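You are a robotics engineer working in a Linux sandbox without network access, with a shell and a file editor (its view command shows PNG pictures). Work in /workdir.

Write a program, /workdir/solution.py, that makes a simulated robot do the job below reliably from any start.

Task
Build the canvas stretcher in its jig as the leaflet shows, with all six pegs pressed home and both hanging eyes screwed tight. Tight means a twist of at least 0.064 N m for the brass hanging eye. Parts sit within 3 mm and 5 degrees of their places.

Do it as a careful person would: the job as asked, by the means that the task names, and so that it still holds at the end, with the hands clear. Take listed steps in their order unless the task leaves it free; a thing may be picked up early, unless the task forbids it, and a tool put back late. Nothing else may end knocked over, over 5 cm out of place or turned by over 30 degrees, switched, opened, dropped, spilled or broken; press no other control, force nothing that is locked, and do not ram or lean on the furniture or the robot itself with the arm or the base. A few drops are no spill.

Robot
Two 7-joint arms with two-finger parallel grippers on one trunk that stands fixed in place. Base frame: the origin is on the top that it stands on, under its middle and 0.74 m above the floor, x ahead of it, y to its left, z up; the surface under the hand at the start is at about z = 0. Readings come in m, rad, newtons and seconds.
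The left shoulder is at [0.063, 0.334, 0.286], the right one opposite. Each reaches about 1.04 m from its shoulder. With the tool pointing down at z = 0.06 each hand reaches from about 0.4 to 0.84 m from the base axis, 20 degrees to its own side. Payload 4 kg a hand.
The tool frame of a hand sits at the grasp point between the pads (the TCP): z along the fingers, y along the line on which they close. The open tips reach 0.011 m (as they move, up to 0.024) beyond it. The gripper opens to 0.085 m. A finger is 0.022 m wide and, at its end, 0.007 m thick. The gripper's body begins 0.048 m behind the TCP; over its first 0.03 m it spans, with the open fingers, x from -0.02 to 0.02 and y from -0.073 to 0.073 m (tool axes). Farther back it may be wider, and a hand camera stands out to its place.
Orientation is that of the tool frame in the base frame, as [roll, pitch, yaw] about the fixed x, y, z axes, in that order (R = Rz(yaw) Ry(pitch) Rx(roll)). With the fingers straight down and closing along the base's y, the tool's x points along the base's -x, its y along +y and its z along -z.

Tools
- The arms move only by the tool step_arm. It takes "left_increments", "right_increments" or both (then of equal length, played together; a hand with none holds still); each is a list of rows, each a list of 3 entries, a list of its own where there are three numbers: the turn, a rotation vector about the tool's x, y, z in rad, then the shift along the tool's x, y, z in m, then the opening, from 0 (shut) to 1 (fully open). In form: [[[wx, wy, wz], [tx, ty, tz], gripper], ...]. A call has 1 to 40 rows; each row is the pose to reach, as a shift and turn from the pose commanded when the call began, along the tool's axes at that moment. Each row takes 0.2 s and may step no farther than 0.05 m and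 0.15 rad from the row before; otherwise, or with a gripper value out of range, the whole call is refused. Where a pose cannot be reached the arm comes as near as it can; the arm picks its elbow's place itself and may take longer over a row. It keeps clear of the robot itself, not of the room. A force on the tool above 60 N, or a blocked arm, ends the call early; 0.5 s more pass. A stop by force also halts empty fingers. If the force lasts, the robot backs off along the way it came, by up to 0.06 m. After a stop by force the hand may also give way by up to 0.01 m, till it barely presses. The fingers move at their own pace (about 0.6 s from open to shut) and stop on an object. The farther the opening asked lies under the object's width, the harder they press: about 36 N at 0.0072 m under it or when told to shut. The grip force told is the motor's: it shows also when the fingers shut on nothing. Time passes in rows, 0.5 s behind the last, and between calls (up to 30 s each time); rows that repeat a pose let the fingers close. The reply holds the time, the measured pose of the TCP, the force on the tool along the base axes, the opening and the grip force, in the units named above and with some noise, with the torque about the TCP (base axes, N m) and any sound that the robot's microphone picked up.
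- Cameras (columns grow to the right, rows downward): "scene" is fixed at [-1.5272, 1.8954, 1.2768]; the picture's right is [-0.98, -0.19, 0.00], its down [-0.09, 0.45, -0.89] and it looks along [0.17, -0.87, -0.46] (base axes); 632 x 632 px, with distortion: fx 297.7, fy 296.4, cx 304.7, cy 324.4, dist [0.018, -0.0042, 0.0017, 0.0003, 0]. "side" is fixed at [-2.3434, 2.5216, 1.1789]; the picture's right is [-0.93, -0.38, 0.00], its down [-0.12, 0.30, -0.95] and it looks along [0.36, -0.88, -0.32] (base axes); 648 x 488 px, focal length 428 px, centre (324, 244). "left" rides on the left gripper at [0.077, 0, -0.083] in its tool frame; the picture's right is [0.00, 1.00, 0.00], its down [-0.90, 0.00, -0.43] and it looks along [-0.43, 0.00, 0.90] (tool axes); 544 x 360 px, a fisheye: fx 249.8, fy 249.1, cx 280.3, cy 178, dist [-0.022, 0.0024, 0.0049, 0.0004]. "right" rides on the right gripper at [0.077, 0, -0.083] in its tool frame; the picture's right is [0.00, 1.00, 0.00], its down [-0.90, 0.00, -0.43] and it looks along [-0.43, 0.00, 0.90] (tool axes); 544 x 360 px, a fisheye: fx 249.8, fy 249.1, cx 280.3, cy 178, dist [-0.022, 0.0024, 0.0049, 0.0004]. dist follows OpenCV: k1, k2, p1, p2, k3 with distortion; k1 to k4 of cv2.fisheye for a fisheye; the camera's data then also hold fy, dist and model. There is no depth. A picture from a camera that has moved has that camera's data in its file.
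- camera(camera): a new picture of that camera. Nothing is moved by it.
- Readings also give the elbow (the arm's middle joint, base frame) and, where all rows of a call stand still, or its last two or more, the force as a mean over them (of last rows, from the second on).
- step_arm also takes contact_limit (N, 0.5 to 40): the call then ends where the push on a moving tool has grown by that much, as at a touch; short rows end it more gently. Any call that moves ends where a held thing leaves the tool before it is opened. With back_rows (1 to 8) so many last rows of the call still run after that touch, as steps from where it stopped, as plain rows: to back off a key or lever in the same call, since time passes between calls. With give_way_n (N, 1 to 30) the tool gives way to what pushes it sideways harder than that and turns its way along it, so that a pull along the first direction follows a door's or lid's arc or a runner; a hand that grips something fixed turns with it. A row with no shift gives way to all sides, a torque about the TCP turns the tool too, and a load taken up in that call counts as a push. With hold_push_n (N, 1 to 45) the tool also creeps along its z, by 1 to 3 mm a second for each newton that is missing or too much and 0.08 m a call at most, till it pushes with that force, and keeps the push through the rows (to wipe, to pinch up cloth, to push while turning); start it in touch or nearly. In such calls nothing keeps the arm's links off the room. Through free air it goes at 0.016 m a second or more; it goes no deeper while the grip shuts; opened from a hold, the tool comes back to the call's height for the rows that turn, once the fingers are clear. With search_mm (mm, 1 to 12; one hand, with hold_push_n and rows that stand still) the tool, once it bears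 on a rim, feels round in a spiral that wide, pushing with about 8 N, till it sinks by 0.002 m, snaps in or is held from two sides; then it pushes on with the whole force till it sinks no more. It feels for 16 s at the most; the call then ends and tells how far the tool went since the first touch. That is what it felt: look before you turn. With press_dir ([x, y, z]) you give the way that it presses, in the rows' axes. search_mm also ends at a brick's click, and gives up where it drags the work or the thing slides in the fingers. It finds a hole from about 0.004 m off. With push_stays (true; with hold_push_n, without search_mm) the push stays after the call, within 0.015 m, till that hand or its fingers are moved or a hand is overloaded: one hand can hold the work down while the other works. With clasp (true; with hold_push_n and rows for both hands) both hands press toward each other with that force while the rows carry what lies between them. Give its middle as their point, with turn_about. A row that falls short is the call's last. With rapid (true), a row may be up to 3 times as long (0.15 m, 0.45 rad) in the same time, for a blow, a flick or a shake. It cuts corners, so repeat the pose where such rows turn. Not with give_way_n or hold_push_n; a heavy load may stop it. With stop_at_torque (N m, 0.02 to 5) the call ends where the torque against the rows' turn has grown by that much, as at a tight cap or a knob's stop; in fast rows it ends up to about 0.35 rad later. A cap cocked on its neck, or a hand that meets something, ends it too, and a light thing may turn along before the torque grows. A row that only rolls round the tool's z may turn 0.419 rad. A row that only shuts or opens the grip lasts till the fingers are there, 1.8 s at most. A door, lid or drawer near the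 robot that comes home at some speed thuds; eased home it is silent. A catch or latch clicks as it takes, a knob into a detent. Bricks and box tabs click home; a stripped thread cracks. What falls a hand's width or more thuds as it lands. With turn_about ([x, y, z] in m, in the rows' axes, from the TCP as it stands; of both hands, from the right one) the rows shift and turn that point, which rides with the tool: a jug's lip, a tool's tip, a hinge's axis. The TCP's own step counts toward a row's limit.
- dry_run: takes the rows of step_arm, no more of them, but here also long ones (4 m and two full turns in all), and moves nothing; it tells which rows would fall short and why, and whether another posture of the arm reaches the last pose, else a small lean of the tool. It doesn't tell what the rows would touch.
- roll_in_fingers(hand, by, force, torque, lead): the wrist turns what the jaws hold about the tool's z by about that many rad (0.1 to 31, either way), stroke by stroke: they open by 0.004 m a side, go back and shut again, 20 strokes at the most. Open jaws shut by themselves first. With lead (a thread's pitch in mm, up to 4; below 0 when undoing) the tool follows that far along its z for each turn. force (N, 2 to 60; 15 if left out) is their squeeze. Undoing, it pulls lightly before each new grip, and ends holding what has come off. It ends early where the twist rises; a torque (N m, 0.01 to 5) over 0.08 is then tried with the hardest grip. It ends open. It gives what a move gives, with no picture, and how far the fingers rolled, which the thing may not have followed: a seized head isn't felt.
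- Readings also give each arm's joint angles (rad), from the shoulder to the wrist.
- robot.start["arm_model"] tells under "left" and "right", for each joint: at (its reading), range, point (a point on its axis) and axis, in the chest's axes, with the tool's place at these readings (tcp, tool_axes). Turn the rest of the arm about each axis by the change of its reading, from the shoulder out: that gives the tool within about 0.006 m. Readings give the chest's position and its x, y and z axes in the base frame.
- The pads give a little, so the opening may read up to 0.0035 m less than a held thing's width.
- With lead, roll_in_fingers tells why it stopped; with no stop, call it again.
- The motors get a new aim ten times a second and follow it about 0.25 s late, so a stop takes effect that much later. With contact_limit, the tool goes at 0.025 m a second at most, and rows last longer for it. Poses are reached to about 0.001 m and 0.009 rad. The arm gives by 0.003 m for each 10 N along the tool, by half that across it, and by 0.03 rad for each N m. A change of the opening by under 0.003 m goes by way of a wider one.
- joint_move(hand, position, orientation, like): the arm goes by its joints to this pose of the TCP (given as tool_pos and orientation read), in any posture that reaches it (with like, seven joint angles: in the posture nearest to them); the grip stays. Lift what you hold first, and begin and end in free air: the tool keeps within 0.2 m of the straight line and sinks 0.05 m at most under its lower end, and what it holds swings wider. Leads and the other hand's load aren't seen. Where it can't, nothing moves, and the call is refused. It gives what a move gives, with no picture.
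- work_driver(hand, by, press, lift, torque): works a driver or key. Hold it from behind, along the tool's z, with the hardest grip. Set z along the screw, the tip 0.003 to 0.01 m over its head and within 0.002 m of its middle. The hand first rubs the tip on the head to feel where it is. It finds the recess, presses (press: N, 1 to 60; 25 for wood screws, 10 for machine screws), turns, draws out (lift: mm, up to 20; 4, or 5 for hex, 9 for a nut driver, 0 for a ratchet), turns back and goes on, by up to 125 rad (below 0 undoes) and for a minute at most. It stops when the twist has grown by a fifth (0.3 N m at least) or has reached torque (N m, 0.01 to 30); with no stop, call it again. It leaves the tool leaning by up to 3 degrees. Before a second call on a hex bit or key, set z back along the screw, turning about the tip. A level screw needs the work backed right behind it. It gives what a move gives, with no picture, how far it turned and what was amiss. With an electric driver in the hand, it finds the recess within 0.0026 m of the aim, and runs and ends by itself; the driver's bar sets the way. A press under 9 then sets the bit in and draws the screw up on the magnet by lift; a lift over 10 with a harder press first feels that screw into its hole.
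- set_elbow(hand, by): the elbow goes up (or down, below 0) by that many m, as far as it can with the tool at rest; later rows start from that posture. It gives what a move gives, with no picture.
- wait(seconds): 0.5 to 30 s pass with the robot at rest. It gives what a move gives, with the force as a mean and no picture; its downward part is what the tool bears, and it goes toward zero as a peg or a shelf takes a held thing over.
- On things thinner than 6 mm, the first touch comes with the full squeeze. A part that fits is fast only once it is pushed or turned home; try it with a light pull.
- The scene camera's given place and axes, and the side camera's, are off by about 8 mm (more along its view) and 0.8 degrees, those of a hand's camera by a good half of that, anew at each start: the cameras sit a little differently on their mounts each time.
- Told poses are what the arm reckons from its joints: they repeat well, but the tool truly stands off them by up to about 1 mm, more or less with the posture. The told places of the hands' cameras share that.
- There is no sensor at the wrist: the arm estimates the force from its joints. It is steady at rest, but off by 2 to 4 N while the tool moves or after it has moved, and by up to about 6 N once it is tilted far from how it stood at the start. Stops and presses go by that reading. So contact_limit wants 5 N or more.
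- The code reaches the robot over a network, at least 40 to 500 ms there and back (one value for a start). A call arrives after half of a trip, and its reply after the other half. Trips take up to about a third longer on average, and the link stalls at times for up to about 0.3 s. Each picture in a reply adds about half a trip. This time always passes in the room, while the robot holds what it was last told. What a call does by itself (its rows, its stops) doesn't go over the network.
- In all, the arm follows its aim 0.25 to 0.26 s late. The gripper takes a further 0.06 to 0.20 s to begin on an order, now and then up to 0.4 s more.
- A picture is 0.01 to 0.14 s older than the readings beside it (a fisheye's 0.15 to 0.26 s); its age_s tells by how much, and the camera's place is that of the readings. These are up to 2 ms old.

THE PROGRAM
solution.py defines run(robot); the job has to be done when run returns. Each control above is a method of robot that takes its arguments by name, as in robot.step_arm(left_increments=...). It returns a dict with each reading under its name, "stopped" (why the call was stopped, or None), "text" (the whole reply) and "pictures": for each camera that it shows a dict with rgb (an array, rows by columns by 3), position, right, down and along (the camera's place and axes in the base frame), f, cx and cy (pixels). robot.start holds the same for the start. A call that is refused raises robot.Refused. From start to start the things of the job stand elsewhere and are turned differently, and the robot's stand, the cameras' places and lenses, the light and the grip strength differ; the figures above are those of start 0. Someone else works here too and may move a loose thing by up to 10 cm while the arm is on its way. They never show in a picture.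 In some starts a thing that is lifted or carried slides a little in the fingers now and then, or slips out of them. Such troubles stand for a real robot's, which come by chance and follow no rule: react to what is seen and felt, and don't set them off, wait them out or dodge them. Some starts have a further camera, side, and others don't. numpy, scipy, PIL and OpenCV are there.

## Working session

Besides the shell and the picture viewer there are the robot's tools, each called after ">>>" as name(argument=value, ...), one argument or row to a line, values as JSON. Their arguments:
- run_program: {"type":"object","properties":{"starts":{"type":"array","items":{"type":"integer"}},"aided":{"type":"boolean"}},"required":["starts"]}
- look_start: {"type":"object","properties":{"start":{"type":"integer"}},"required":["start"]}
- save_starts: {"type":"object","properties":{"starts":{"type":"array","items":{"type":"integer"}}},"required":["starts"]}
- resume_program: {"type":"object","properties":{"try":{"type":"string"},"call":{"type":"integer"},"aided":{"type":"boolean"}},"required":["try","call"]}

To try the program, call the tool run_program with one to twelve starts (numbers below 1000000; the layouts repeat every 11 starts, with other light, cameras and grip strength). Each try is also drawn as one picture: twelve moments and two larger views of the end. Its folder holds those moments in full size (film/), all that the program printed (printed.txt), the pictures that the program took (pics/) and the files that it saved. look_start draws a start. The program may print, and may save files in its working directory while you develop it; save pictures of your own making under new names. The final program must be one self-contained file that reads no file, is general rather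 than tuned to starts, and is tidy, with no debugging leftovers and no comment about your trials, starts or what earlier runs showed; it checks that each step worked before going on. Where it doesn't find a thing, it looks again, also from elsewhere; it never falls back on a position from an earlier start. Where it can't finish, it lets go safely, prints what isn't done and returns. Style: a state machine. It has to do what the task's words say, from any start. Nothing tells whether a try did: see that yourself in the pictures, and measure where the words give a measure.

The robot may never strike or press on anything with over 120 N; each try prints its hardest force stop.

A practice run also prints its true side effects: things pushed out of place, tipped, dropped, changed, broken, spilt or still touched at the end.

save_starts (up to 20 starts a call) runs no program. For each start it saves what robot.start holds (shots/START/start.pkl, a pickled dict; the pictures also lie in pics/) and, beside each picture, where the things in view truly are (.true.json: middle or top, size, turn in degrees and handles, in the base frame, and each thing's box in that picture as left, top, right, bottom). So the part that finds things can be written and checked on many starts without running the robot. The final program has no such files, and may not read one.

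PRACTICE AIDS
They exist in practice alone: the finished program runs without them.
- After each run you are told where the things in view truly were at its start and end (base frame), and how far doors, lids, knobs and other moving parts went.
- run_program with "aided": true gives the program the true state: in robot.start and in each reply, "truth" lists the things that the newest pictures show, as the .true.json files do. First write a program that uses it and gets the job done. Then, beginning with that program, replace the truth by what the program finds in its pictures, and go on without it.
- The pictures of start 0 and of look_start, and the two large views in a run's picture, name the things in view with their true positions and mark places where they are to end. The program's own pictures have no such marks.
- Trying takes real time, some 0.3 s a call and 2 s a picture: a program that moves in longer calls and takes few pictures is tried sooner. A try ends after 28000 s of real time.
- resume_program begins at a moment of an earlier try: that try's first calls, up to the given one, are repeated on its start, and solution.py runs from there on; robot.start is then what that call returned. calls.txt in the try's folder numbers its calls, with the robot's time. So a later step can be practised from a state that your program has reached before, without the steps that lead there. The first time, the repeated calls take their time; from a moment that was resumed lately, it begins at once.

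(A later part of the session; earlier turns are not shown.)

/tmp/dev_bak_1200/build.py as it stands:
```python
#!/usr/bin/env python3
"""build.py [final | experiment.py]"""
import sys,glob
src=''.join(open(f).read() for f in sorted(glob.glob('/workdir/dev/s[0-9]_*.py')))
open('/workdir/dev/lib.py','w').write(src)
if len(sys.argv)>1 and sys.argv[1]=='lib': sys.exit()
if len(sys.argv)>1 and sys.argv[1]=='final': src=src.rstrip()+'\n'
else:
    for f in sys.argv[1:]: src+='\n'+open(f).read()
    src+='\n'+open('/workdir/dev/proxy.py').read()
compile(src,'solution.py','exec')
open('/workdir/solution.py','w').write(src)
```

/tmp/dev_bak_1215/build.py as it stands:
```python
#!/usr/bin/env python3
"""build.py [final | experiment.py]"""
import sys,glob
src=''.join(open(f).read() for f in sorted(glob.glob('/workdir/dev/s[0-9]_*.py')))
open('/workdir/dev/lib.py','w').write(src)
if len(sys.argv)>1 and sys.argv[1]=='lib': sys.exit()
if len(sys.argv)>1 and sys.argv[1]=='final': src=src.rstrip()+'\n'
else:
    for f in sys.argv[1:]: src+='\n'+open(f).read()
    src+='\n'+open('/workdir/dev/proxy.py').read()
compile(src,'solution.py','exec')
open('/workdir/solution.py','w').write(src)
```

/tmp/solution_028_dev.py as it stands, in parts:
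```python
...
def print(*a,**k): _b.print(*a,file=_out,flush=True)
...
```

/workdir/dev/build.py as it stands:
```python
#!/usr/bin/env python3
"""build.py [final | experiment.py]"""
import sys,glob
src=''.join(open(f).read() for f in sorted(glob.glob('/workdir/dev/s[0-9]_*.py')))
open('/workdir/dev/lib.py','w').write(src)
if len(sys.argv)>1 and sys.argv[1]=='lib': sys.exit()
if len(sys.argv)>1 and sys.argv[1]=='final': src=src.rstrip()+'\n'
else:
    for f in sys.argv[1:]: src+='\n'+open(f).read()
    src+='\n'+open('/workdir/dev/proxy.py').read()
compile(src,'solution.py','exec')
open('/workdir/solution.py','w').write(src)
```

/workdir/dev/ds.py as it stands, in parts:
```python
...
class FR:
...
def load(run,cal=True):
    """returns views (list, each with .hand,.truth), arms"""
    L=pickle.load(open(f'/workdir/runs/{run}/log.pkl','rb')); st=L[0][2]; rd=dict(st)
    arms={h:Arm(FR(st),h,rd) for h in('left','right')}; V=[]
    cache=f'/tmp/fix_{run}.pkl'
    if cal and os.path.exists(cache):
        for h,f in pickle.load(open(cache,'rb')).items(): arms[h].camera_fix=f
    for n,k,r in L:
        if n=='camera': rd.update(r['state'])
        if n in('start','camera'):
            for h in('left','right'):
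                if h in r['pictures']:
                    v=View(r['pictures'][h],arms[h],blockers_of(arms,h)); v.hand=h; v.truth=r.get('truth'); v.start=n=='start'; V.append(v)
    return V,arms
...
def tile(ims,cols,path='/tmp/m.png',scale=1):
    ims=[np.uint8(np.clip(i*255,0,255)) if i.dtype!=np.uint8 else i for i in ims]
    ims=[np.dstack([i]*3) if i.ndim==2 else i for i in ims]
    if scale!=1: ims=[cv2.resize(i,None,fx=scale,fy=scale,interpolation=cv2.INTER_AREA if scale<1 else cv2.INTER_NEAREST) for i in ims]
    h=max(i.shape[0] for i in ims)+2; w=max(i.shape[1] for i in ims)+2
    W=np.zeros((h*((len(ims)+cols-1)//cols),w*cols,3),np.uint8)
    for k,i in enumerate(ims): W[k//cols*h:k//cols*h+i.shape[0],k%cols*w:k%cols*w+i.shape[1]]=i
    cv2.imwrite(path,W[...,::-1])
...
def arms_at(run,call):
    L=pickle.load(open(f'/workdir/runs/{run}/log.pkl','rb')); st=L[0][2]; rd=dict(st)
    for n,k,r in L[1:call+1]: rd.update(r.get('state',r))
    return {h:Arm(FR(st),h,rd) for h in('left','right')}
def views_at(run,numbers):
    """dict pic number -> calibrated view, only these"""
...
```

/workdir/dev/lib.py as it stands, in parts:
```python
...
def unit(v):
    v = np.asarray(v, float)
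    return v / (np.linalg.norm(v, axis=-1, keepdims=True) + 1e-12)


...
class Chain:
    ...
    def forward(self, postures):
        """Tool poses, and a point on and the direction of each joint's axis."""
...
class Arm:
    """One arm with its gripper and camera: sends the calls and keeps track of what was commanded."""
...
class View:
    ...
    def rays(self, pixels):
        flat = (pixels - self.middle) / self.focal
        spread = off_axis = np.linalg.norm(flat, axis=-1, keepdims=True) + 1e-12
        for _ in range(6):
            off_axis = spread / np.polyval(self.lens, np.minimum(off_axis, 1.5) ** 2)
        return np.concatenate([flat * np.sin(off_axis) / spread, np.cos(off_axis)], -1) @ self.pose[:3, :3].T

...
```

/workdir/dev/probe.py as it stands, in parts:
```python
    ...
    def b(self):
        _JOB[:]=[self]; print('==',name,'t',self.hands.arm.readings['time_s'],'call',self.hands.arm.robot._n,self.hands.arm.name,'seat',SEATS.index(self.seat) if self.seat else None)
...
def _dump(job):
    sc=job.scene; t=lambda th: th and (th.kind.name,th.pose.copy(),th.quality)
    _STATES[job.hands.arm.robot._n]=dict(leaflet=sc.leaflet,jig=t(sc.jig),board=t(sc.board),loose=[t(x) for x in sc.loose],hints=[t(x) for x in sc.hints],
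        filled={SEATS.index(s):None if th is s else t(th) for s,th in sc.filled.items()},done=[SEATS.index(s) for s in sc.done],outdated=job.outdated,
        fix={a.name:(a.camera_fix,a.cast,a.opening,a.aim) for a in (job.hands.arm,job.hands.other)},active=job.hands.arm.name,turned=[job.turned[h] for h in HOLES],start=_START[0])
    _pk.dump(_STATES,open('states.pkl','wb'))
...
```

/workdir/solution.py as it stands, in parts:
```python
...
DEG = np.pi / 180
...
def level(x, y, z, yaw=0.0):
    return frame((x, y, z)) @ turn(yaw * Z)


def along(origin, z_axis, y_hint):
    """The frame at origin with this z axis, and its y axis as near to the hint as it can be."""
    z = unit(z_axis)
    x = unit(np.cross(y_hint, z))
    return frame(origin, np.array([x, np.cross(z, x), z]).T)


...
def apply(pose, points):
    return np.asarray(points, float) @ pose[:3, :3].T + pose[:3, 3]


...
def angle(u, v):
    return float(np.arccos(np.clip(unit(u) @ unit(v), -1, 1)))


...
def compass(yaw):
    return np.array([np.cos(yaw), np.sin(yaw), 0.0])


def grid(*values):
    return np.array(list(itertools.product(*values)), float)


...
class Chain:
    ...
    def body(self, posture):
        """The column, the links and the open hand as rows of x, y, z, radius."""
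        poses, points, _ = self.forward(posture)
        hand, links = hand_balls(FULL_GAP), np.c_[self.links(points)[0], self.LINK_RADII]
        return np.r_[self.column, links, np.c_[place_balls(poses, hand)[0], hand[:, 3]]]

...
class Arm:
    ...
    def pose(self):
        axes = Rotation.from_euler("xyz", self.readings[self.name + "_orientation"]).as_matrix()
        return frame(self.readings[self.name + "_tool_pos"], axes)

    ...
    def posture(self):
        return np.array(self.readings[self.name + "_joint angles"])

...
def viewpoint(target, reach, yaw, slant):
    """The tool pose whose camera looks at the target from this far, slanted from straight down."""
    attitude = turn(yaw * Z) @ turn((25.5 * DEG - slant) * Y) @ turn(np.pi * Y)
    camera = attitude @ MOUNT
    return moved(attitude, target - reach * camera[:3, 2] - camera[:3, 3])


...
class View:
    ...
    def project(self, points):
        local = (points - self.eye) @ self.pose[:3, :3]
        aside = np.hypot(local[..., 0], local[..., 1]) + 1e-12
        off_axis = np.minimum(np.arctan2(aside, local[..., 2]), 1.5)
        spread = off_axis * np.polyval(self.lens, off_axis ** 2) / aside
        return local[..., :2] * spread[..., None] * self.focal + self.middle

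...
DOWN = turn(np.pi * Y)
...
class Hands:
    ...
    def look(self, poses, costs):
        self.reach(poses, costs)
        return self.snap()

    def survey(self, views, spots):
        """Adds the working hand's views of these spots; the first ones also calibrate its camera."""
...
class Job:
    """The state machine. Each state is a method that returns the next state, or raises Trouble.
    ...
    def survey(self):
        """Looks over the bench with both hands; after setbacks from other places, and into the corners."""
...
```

View /workdir/runs/029_start85/film.png

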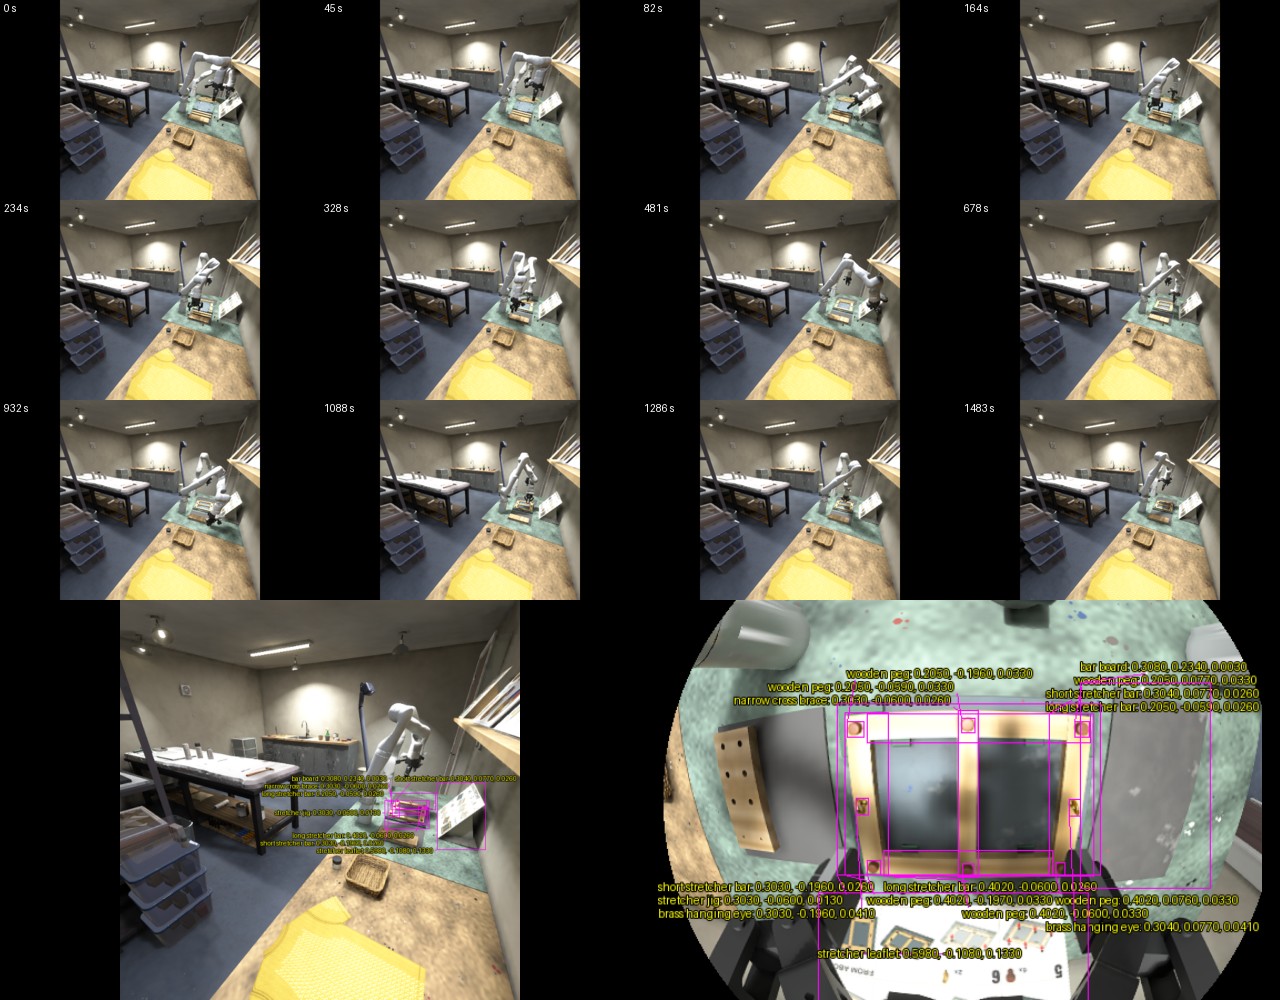

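```bash
cd /workdir && ls runs/029_start85/film runs/029_start85/pics | head -30; cat runs/029_start85/pics/000_scene.json; ls shots | tr '\n' ' '
```

```text
runs/029_start85/film:
00_0s.png
01_45s.png
02_82s.png
03_164s.png
04_234s.png
05_328s.png
06_481s.png
07_678s.png
08_932s.png
09_1088s.png
10_1286s.png
11_1483s.png

runs/029_start85/pics:
000_left.json
000_left.png
000_right.json
000_right.png
000_scene.json
000_scene.png
000_side.json
000_side.png
005_left.json
005_left.png
008_left.json
008_left.png
012_left.json
012_left.png
016_left.json
{"position": [0.3686, -1.5909, 0.7071], "right": [0.8697, 0.4935, 0.0], "down": [0.2114, -0.3725, -0.9036], "along": [-0.446, 0.7859, -0.4283], "f": 315.9, "cx": 304.7, "cy": 324.4, "fy": 314.6, "dist": [0.018, -0.0042, 0.0017, 0.0003, 0], "model": "radial", "age_s": 0.075}0 1 10 11 12 2 3 4 5 6 7 8 9 
```

```bash
cd /workdir && cat > /tmp/sh1.py <<'E'
import json,sys,cv2,numpy as np
from ds import tile
def proj(c,P):
    R=np.array([c['right'],c['down'],c['along']]); l=(np.array(P,float)-c['position'])@R.T
    K=np.array([[c['f'],0,c['cx']],[0,c.get('fy',c['f']),c['cy']],[0,0,1]])
    return cv2.projectPoints(l,np.zeros(3),np.zeros(3),K,np.array(c.get('dist',[0]*5),float))[0][:,0]
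ims=[]
d='/workdir/runs/029_start85/'
for f,cam in (('pics/000_scene.png','scene'),('film/01_45s.png','scene'),('pics/000_side.png','side')):
    c=json.load(open(d+f'pics/000_{cam}.json')); im=cv2.imread(d+f)[...,::-1].copy(); print(im.shape,c['position'])
    s=4; im=cv2.resize(im,None,fx=s,fy=s,interpolation=cv2.INTER_CUBIC)
    for z in (0.62,0.7):
        for u in proj(c,[(0.483,y,z) for y in np.arange(-1.2,0.81,0.1)]): cv2.circle(im,np.int32((u+.5)*s),3,(255,0,255),-1)
    u=np.int32((proj(c,[(0.4,-0.574,0.633)])[0]+.5)*s); cv2.circle(im,u,4,(255,0,0),-1)
    x0=int(np.clip(u[0]-300,0,im.shape[1]-800)); y0=int(np.clip(u[1]-450,0,im.shape[0]-900))
    ims.append(im[y0:y0+900,x0:x0+800])
tile(ims,3,scale=0.8)
E
dev/py /tmp/sh1.py
```

```text
(632, 632, 3) [0.3686, -1.5909, 0.7071]
(400, 640, 3) [0.3686, -1.5909, 0.7071]
(488, 648, 3) [-2.8965, 1.5541, 0.9814]
```

View /tmp/m.png

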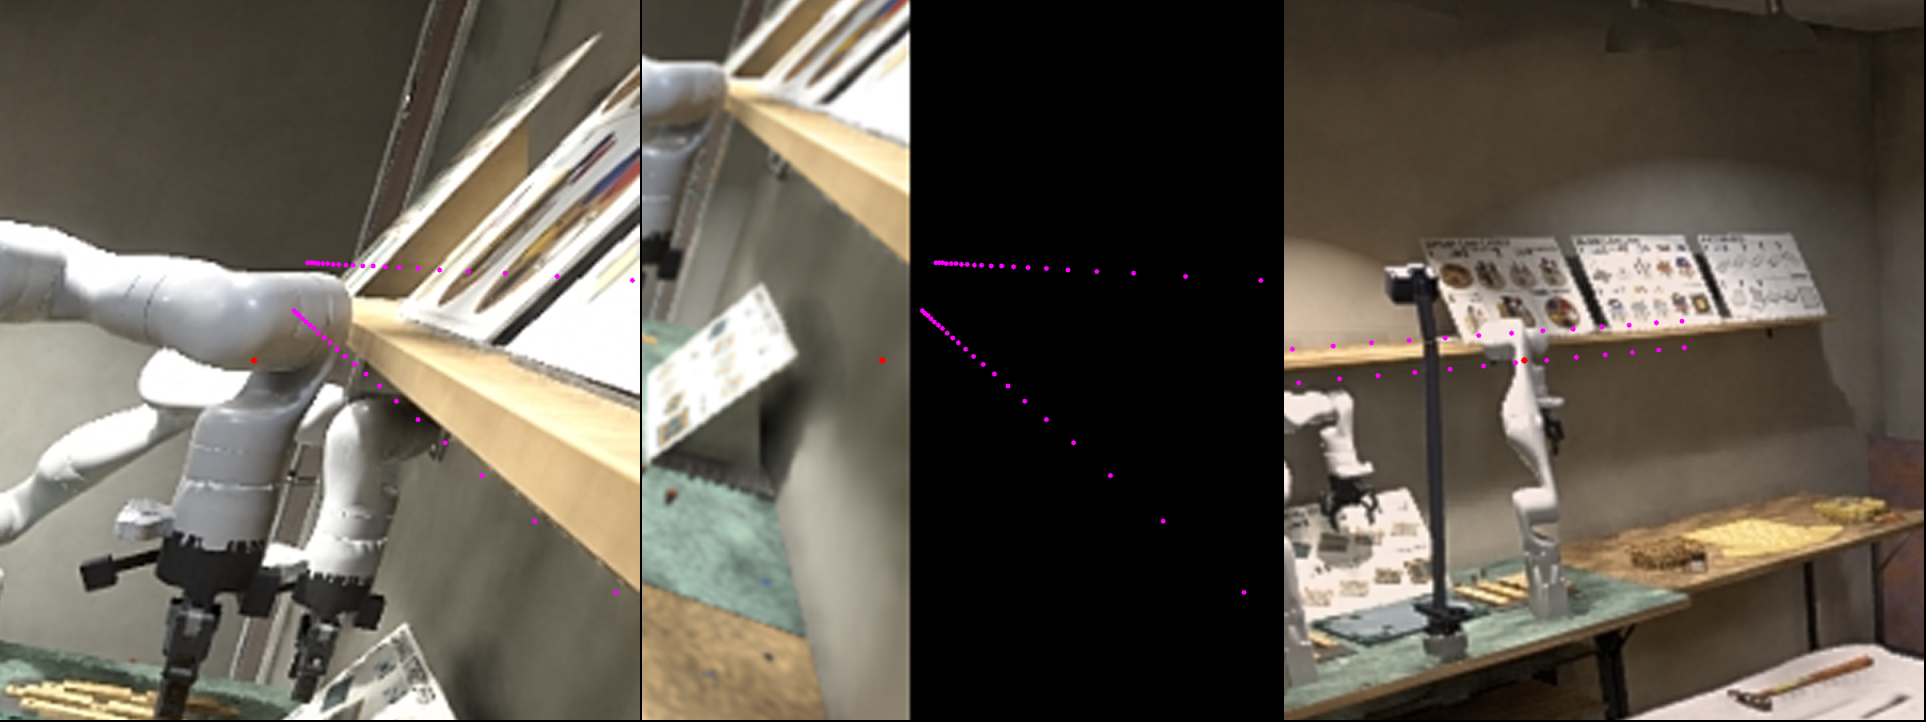

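```bash
cd /workdir && cat > /tmp/sh2.py <<'E'
import json,sys
from ds import *
def proj(c,P):
    R=np.array([c['right'],c['down'],c['along']]); l=(np.array(P,float)-c['position'])@R.T
    K=np.array([[c['f'],0,c['cx']],[0,c.get('fy',c['f']),c['cy']],[0,0,1]])
    return cv2.projectPoints(l,np.zeros(3),np.zeros(3),K,np.array(c.get('dist',[0]*5),float))[0][:,0]
if __name__=='__main__':
  rows=[]
  for d in sorted(glob.glob('/workdir/shots/*/'),key=lambda d:int(d.split('/')[-2])):
    st=pickle.load(open(d+'start.pkl','rb'))
    for cam in ('scene','side'):
        if cam in st['pictures']:
            c=st['pictures'][cam]
            for h in ('left','right'):
                a=Arm(FR(st),h,dict(st)); _,pts,ax=a.chain.forward(a.posture); w=pts[0,5]; r=np.linalg.norm(w-c['position'])
                rows.append((r/c['f']*1e3,d.split('/')[-2],cam,h,round(abs(unit(w-c['position'])@ax[0,5]),2),np.round(c['position'],2)))
  for r in sorted(rows,key=lambda r:r[0])[:14]: print(r)
E
dev/py /tmp/sh2.py
```

```text
(np.float64(3.020034715993884), '4', 'side', 'right', np.float64(0.72), array([ 0.44, -1.66,  0.51]))
(np.float64(4.021309800333368), '6', 'side', 'right', np.float64(0.82), array([ 0.32, -1.97,  0.79]))
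(np.float64(4.241925296859583), '1', 'side', 'right', np.float64(0.86), array([ 0.13, -1.76,  0.67]))
(np.float64(4.504144233089775), '4', 'side', 'left', np.float64(0.8), array([ 0.44, -1.66,  0.51]))
(np.float64(4.565617417120495), '7', 'side', 'right', np.float64(0.92), array([-0.01, -1.87,  0.98]))
(np.float64(4.680729791951705), '10', 'scene', 'left', np.float64(0.68), array([0.37, 1.95, 0.69]))
(np.float64(4.700061879984213), '12', 'side', 'right', np.float64(0.9), array([ 0.07, -1.84,  0.54]))
(np.float64(4.752403631482091), '9', 'side', 'right', np.float64(0.91), array([ 0.08, -1.81,  0.81]))
(np.float64(4.8391571141343315), '8', 'scene', 'left', np.float64(0.54), array([0.2 , 1.54, 0.67]))
(np.float64(4.934542208149555), '11', 'scene', 'right', np.float64(0.88), array([-0.23, -1.76,  1.4 ]))
(np.float64(4.971008779397311), '3', 'scene', 'left', np.float64(0.61), array([0.12, 1.66, 0.83]))
(np.float64(5.365973127242478), '6', 'side', 'left', np.float64(0.74), array([ 0.32, -1.97,  0.79]))
(np.float64(5.6390539860455355), '9', 'scene', 'right', np.float64(0.91), array([-0.75, -1.85,  1.41]))
(np.float64(5.710317805682486), '10', 'scene', 'right', np.float64(0.77), array([0.37, 1.95, 0.69]))
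```

```bash
cd /workdir && cp solution.py /tmp/solution_029_dev.py && cat > /tmp/exp_arm.py <<'E'
def run(robot):
    job=Job(robot); job.survey(); _dump(job); hands=job.hands
    right=hands.arm; left=hands.other
    hands.reach(np.array([level(0.36,-0.28,0.12,0)@DOWN]))
    hands.arm,hands.other=left,right
    _,pts,ax=right.chain.forward(right.posture)
    for target,reach,ways in ((pts[0,5],0.36,((-90,90),(-60,90),(-120,85),(-170,80),(-90,50))),(pts[0,3],0.42,((-90,100),(-130,100),(-170,110)))):
        for yaw,slant in ways:
            poses=np.array([viewpoint(target,reach,(yaw+a)*DEG,(slant+b)*DEG) for a,b in grid((0,-15,15),(0,-15,15))])
            with contextlib.suppress(Trouble):
                hands.look(poses,np.abs(grid((0,-15,15),(0,-15,15))).sum(1)/15); print('looked',yaw,slant)
    for y,z,slant in ((0.2,0.45,125),(0.2,0.55,105),(0.05,0.35,135),(0.1,0.62,90)):
        poses=np.array([viewpoint(np.array([0.5,y,0.65]),r,a*DEG,(slant+b)*DEG) for r,a,b in grid((0.3,0.35),(0,-30,30,-50),(0,-10,10))])
        with contextlib.suppress(Trouble):
            hands.look(poses,0.0); print('shelf',y,z)
    _dump(job)
E
python3 dev/build.py dev/probe.py /tmp/exp_arm.py
```

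```text
(no output)
```

>>> run_program(
  starts=[8],
  aided=true,
)

```text
start 8: the program ran to its end; ended at 163 s after 80 calls; force stops 0; side effects: none; picture: runs/030_start8/film.png
truly, at the start (base frame, m): long stretcher bar middle [0.361, 0.314, 0.015], turned 9.0 degrees; long stretcher bar middle [0.309, 0.234, 0.015], turned -3.0 degrees; narrow cross brace middle [0.306, 0.17, 0.015], turned -3.0 degrees; short stretcher bar middle [0.303, -0.288, 0.015], turned 0.0 degrees; short stretcher bar middle [0.303, -0.35, 0.015], turned 0.0 degrees; wooden peg middle [0.458, -0.311, 0.014], turned -60.0 degrees; wooden peg middle [0.297, -0.39, 0.02], turned 173.0 degrees; wooden peg middle [0.359, -0.548, 0.014], turned 25.0 degrees; wooden peg middle [0.541, -0.439, 0.014], turned -114.0 degrees; wooden peg middle [0.166, -0.409, 0.01], turned -99.0 degrees; wooden peg middle [0.493, -0.381, 0.014], turned 82.0 degrees; brass hanging eye middle [0.123, -0.465, 0.004], turned 163.0 degrees; brass hanging eye middle [0.136, -0.336, 0.004], turned -175.0 degrees; stretcher jig middle [0.303, -0.06, 0.013], turned -90.0 degrees; peg board middle [0.303, -0.385, 0.013], turned -90.0 degrees; stretcher leaflet middle [0.598, -0.108, 0.133], turned -89.0 degrees
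truly, at the end (base frame, m): long stretcher bar middle [0.361, 0.314, 0.015], turned 9.0 degrees; long stretcher bar middle [0.309, 0.234, 0.015], turned -3.0 degrees; narrow cross brace middle [0.306, 0.17, 0.015], turned -3.0 degrees; short stretcher bar middle [0.303, -0.288, 0.015], turned 0.0 degrees; short stretcher bar middle [0.303, -0.35, 0.015], turned 0.0 degrees; wooden peg middle [0.458, -0.311, 0.014], turned -60.0 degrees; wooden peg middle [0.297, -0.39, 0.02], turned 173.0 degrees; wooden peg middle [0.359, -0.548, 0.014], turned 25.0 degrees; wooden peg middle [0.541, -0.439, 0.014], turned -114.0 degrees; wooden peg middle [0.166, -0.409, 0.01], turned -99.0 degrees; wooden peg middle [0.493, -0.381, 0.014], turned 82.0 degrees; brass hanging eye middle [0.123, -0.465, 0.004], turned 163.0 degrees; brass hanging eye middle [0.136, -0.336, 0.004], turned -175.0 degrees; peg board middle [0.303, -0.385, 0.013], turned -90.0 degrees; shard mask leaflet middle [0.572, 0.29, 0.793], turned -90.0 degrees; stretcher jig middle [0.303, -0.06, 0.013], turned -90.0 degrees
truly, parts that move: white picture box inner wall turns from 90 (shut) to 0 (open) degrees: 0 at the start, 0 to 0 on the way, 0 at the end
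done 0/13 t=162
```

```bash
cd /workdir && cp /tmp/solution_029_dev.py solution.py; grep -a "looked\|shelf\|pic " runs/030_start8/out.txt | tail -26 | tr '\n' ';'; cat > /tmp/sh3.py <<'E'
from ds import *
run='030_start8'
V=views_at(run,range(13,30)); L=pickle.load(open(f'/workdir/runs/{run}/log.pkl','rb'))
arms=arms_at(run,len(L)-1); r=arms['right']; poses,pts,ax=r.chain.forward(r.posture)
print(r.posture.round(2)); print(pts[0].round(3)); print(ax[0].round(2))
def ring(v,c,rad):
    away=c-v.eye; d=np.linalg.norm(away)
    return v.project(apply(along(c,away,v.pose[:3,0]+1e-3),rad*d/np.sqrt(d*d-rad*rad)*np.array([compass(a) for a in np.arange(0,360,10)*DEG])))
ims=[]
for i,v in V.items():
    if i>20: break
    im=v.rgb.copy()
    for *c,rad in r.chain.body(r.posture)[13:]:
        if angle(c-v.eye,v.pose[:3,2])<1.1: cv2.polylines(im,[np.int32(ring(v,np.array(c),rad))],True,(255,0,255),1)
    for j in (3,5):
        for t in np.arange(-0.1,0.101,0.02): cv2.circle(im,np.int32(v.project(pts[0,j]+t*ax[0,j])),2,(255,0,0) if t>0.001 else (0,0,255),-1)
    ims.append(cv2.putText(im,str(i),(5,25),0,0.9,(255,255,0),2))
tile(ims,3)
E
dev/py /tmp/sh3.py
```

```text
  #27 camera r pic 7;  #30 camera r pic 8;  #33 camera r pic 9;  #36 camera r pic 10;  #39 camera r pic 11;  #42 camera r pic 12;  #47 camera l pic 13;looked -90 90;  #50 camera l pic 14;looked -60 90;  #54 camera l pic 15;looked -120 85;  #59 camera l pic 16;looked -90 50;  #62 camera l pic 17;looked -90 100;  #66 camera l pic 18;looked -130 100;  #71 camera l pic 19;shelf 0.2 0.45;  #74 camera l pic 20;shelf 0.2 0.55;  #77 camera l pic 21;shelf 0.05 0.35;  #80 camera l pic 22;shelf 0.1 0.62;[ 1.09  0.59  1.33  2.26 -0.77  0.89 -2.4 ]
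[[ 0.06  -0.33   0.157]
 [ 0.065 -0.333  0.286]
 [ 0.124 -0.231  0.46 ]
 [ 0.18  -0.122  0.631]
 [ 0.3   -0.225  0.496]
 [ 0.361 -0.28   0.429]
 [ 0.36  -0.28   0.262]]
[[ 0.    0.    1.  ]
 [-0.89  0.46  0.  ]
 [-0.26 -0.5  -0.83]
 [ 0.15  0.83 -0.54]
 [-0.57  0.52  0.63]
 [ 0.67  0.74 -0.  ]
 [ 0.   -0.    1.  ]]
```

View /tmp/m.png

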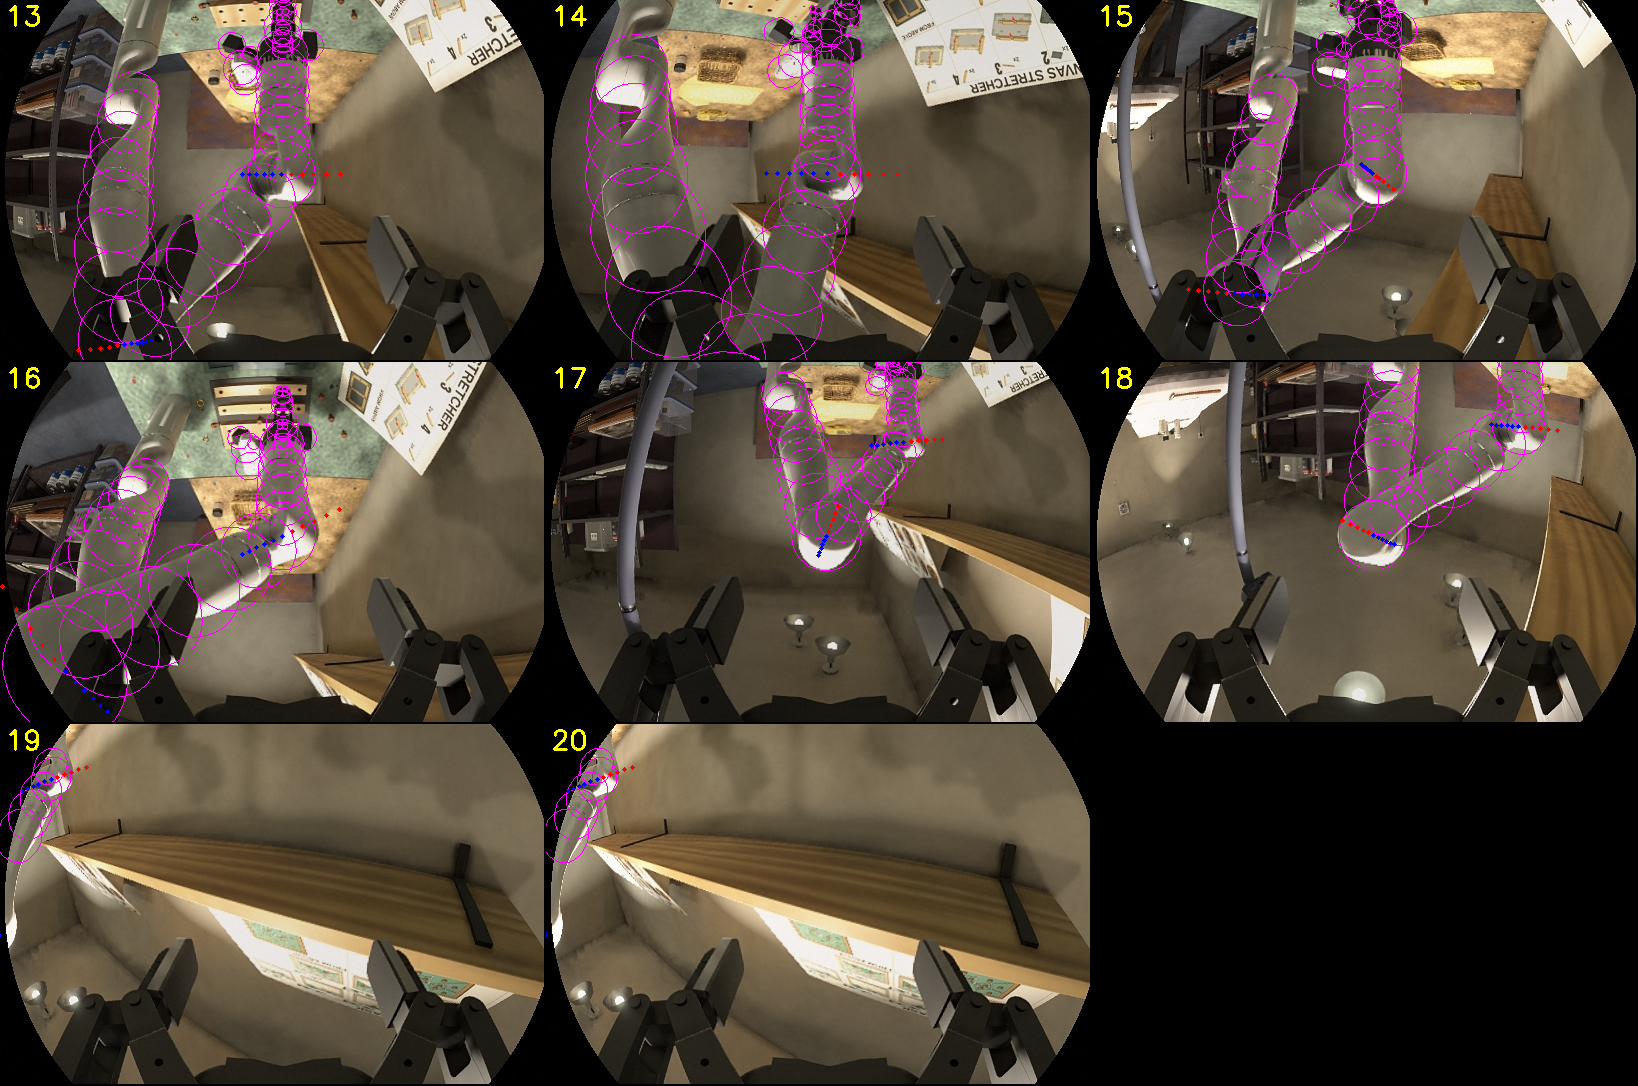

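```bash
cd /workdir && cat > /tmp/sh4.py <<'E'
from ds import *
run='030_start8'
V=views_at(run,(13,15,17,18,19,21,22)); ims=[]
ys=np.arange(-1.5,0.8,0.03)
for i,v in V.items():
    s=2; im=cv2.resize(v.rgb,None,fx=s,fy=s,interpolation=cv2.INTER_CUBIC); print(i,v.eye.round(3),v.pose[:3,2].round(2))
    for (x,z),col in (((0.483,0.62),(255,0,255)),((0.483,0.7),(255,0,255)),((0.708,0.62),(0,255,255))):
        P=np.array([(x,y,z) for y in ys])
        for p,u in zip(P,v.project(P)):
            if angle(p-v.eye,v.pose[:3,2])<1.1: cv2.circle(im,np.int32((u+.5)*s),2,col,-1)
    if i in (15,17,18,21): ims.append(cv2.putText(im,str(i),(5,25),0,0.9,(255,255,0),2))
tile(ims,2,scale=0.9)
E
dev/py /tmp/sh4.py
```

```text
13 [0.36  0.077 0.432] [-0.   -1.    0.01]
15 [0.536 0.025 0.37 ] [-0.49 -0.85  0.18]
17 [0.179 0.29  0.562] [ 0.   -0.98  0.18]
18 [0.422 0.169 0.458] [-0.58 -0.69  0.43]
19 [0.265 0.335 0.528] [ 0.78 -0.45  0.43]
21 [0.343 0.238 0.482] [ 0.52 -0.63  0.58]
22 [0.312 0.325 0.602] [ 0.63 -0.76  0.18]
```

View /tmp/m.png

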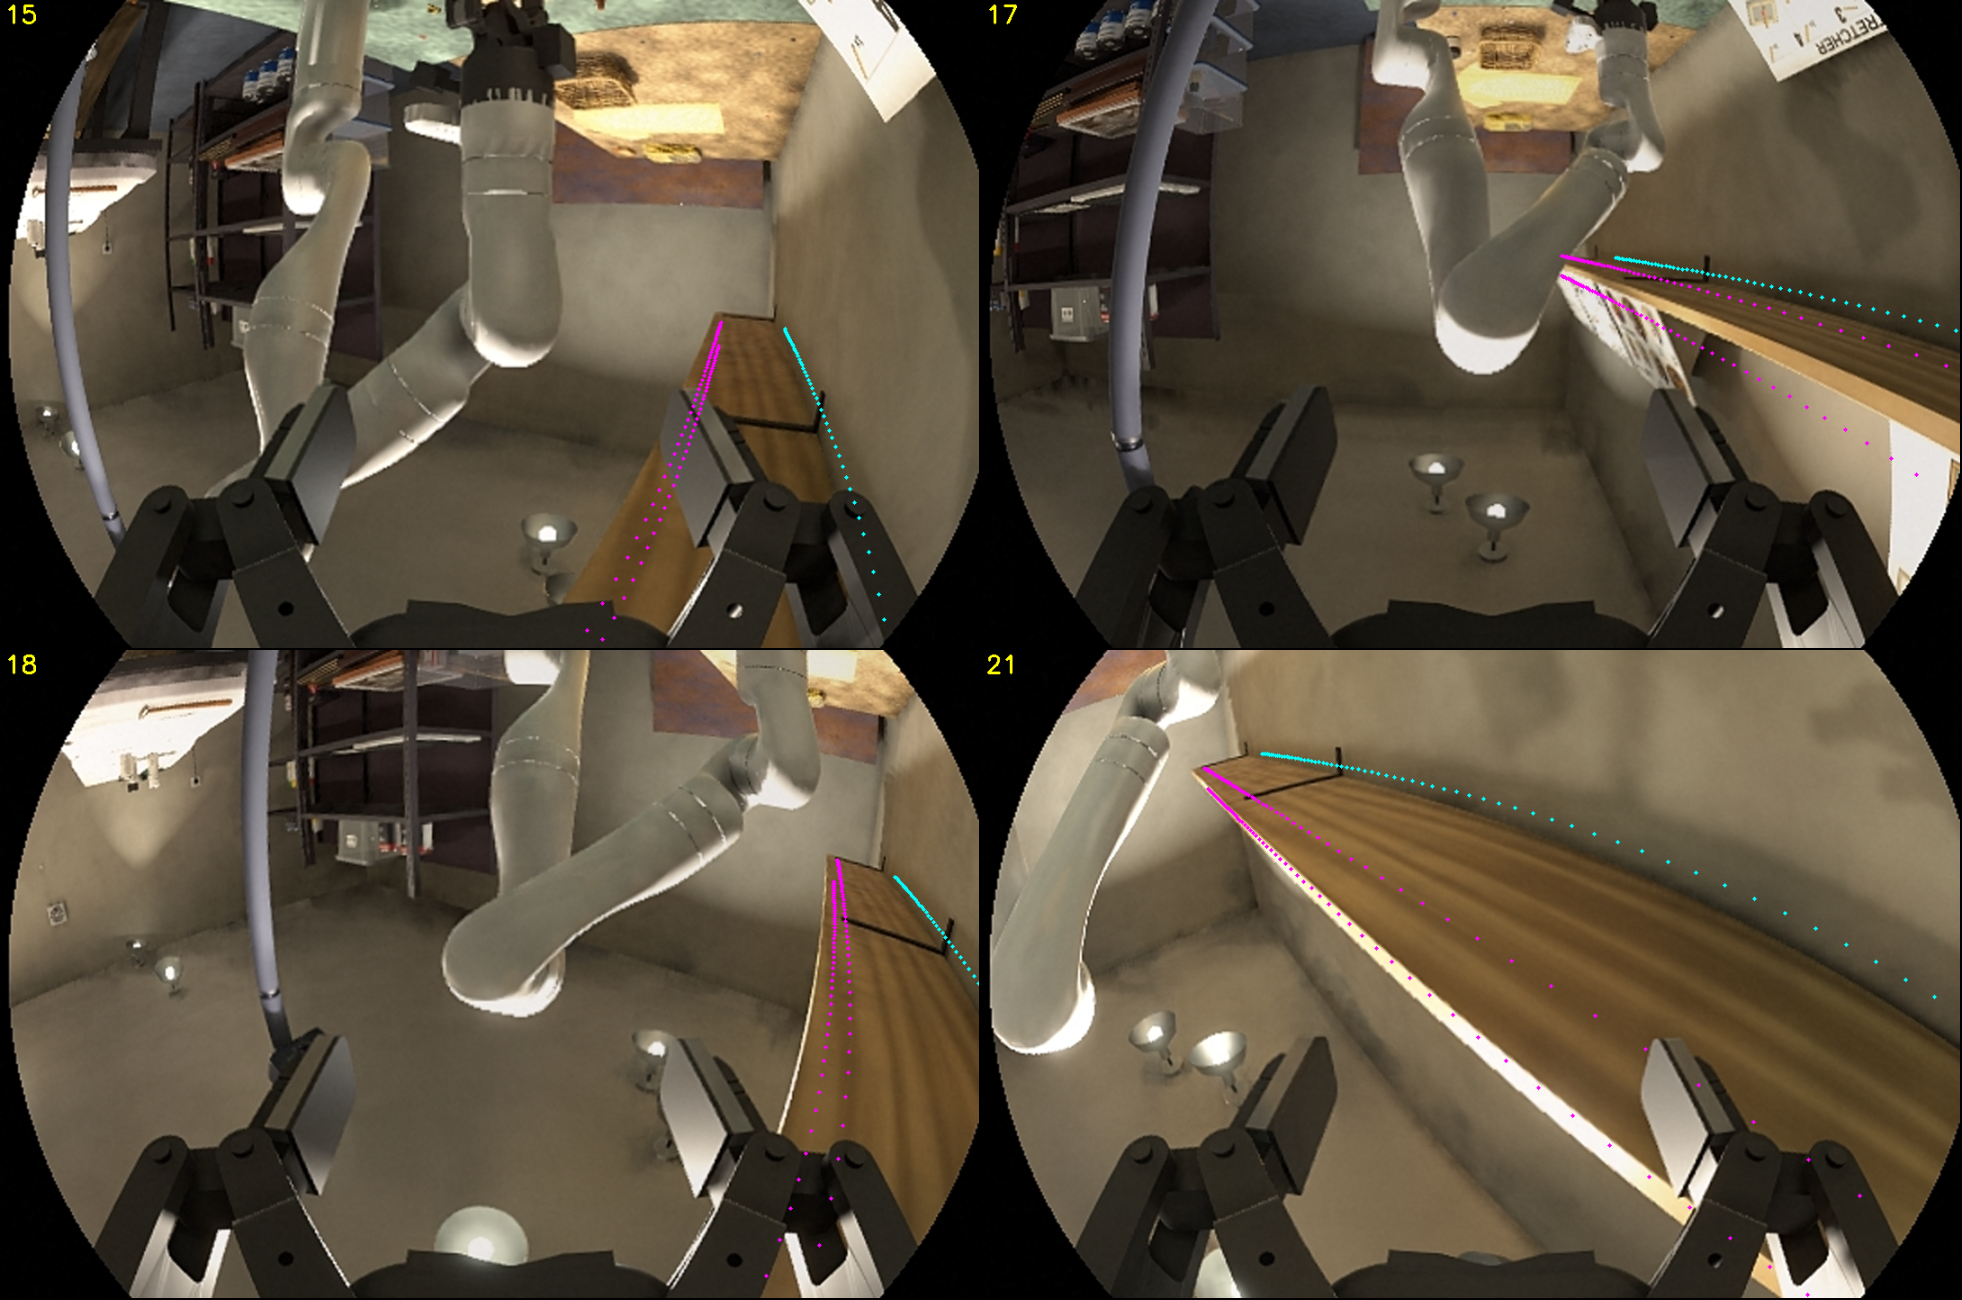

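```bash
cd /workdir && cat > /tmp/sh5.py <<'E'
from ds import *
V=views_at('030_start8',(15,17,18,21))
def line(obs):
    A=[];b=[]
    for i,u in obs:
        v=V[i]; r=v.rays(np.array(u,float)); n=unit([r[2],-r[0]]); A.append(n); b.append(n@v.eye[[0,2]])
    A=np.array(A); x=np.linalg.lstsq(A,b,rcond=None)[0]; return x.round(4),((A@x-b)*1e3).round(1)
print('low front',line([(15,(355.5,265.5)),(15,(316.6,330.5)),(17,(543.9,236)),(17,(455,201)),(18,(445.5,230.5)),(21,(288.3,216.7))]))
print('top front',line([(17,(543.9,252.8)),(17,(455,211)),(18,(443,230.5)),(21,(288.3,228.9))]))
print('back',line([(21,(399.4,123.3)),(15,(452.8,233.3)),(17,(455,169.4))]))
S=pickle.load(open('/workdir/runs/030_start8/states.pkl','rb')); print(S[max(S)]['leaflet'][0,3])
import json
for d in sorted(glob.glob('/workdir/shots/*/'),key=lambda d:int(d.split('/')[-2])):
    T={}
    for f in glob.glob(d+'pics/*.true.json')+glob.glob(d+'*.true.json'):
        j=json.load(open(f)); j=j if isinstance(j,list) else j.get('things',j)
        for t in j:
            if 'leaflet' in t['name'] or 'jig' in t['name']: T[t['name']]=np.round(t['centre'],3).tolist()
    st=pickle.load(open(d+'start.pkl','rb'))
    print(d.split('/')[-2],T,st['left_tool_pos'],st['right_tool_pos'])
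E
dev/py /tmp/sh5.py
```

```text
low front (array([0.4514, 0.6463]), array([ 1.1,  1.3, -2.2,  5.1, -0.3, -3.6]))
top front (array([0.4523, 0.6631]), array([-2.3,  3.7,  2.1, -3.1]))
back (array([0.7006, 0.63  ]), array([-13.6,   3.7,  11. ]))
0.501
0 {'stretcher jig': [0.303, -0.06, 0.013], 'stretcher leaflet': [0.593, -0.06, 0.133]} [0.3749, -0.0305, 0.3039] [0.439, -0.5028, 0.2814]
1 {'stretcher jig': [0.353, -0.06, 0.013], 'stretcher leaflet': [0.648, -0.032, 0.133]} [0.3757, -0.0195, 0.2585] [0.3836, -0.5695, 0.3404]
2 {'stretcher leaflet': [0.648, -0.069, 0.133], 'stretcher jig': [0.353, -0.06, 0.013]} [0.5407, -0.0568, 0.2844] [0.4071, -0.4239, 0.3156]
3 {'stretcher jig': [0.353, -0.06, 0.013], 'stretcher leaflet': [0.643, -0.06, 0.133]} [0.3735, 0.0442, 0.3317] [0.3933, -0.375, 0.3248]
4 {'stretcher leaflet': [0.645, -0.09, 0.133], 'stretcher jig': [0.353, -0.06, 0.013]} [0.5351, -0.0919, 0.2527] [0.4459, -0.6059, 0.2471]
5 {'stretcher leaflet': [0.595, -0.104, 0.133], 'stretcher jig': [0.303, -0.06, 0.013]} [0.535, -0.0954, 0.2209] [0.4017, -0.4601, 0.3029]
6 {'stretcher jig': [0.353, -0.06, 0.013]} [0.3737, 0.0447, 0.2911] [0.4162, -0.47, 0.2679]
7 {'stretcher jig': [0.353, -0.06, 0.013], 'stretcher leaflet': [0.643, -0.06, 0.133]} [0.3727, -0.0472, 0.3046] [0.4339, -0.4853, 0.279]
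8 {'stretcher jig': [0.303, -0.06, 0.013], 'stretcher leaflet': [0.598, -0.108, 0.133]} [0.3755, -0.025, 0.2615] [0.4259, -0.4944, 0.2528]
9 {'stretcher jig': [0.353, -0.06, 0.013], 'stretcher leaflet': [0.649, -0.037, 0.133]} [0.376, -0.014, 0.2584] [0.3592, -0.5139, 0.3362]
10 {'stretcher jig': [0.303, -0.06, 0.013], 'stretcher leaflet': [0.602, -0.05, 0.133]} [0.376, -0.0197, 0.311] [0.4361, -0.4505, 0.2877]
11 {'stretcher jig': [0.303, -0.06, 0.013], 'stretcher leaflet': [0.593, -0.06, 0.133]} [0.3754, -0.0184, 0.2597] [0.3928, -0.489, 0.3387]
12 {'stretcher jig': [0.353, -0.06, 0.013], 'stretcher leaflet': [0.648, -0.032, 0.133]} [0.3733, -0.048, 0.266] [0.3876, -0.5278, 0.2946]
```

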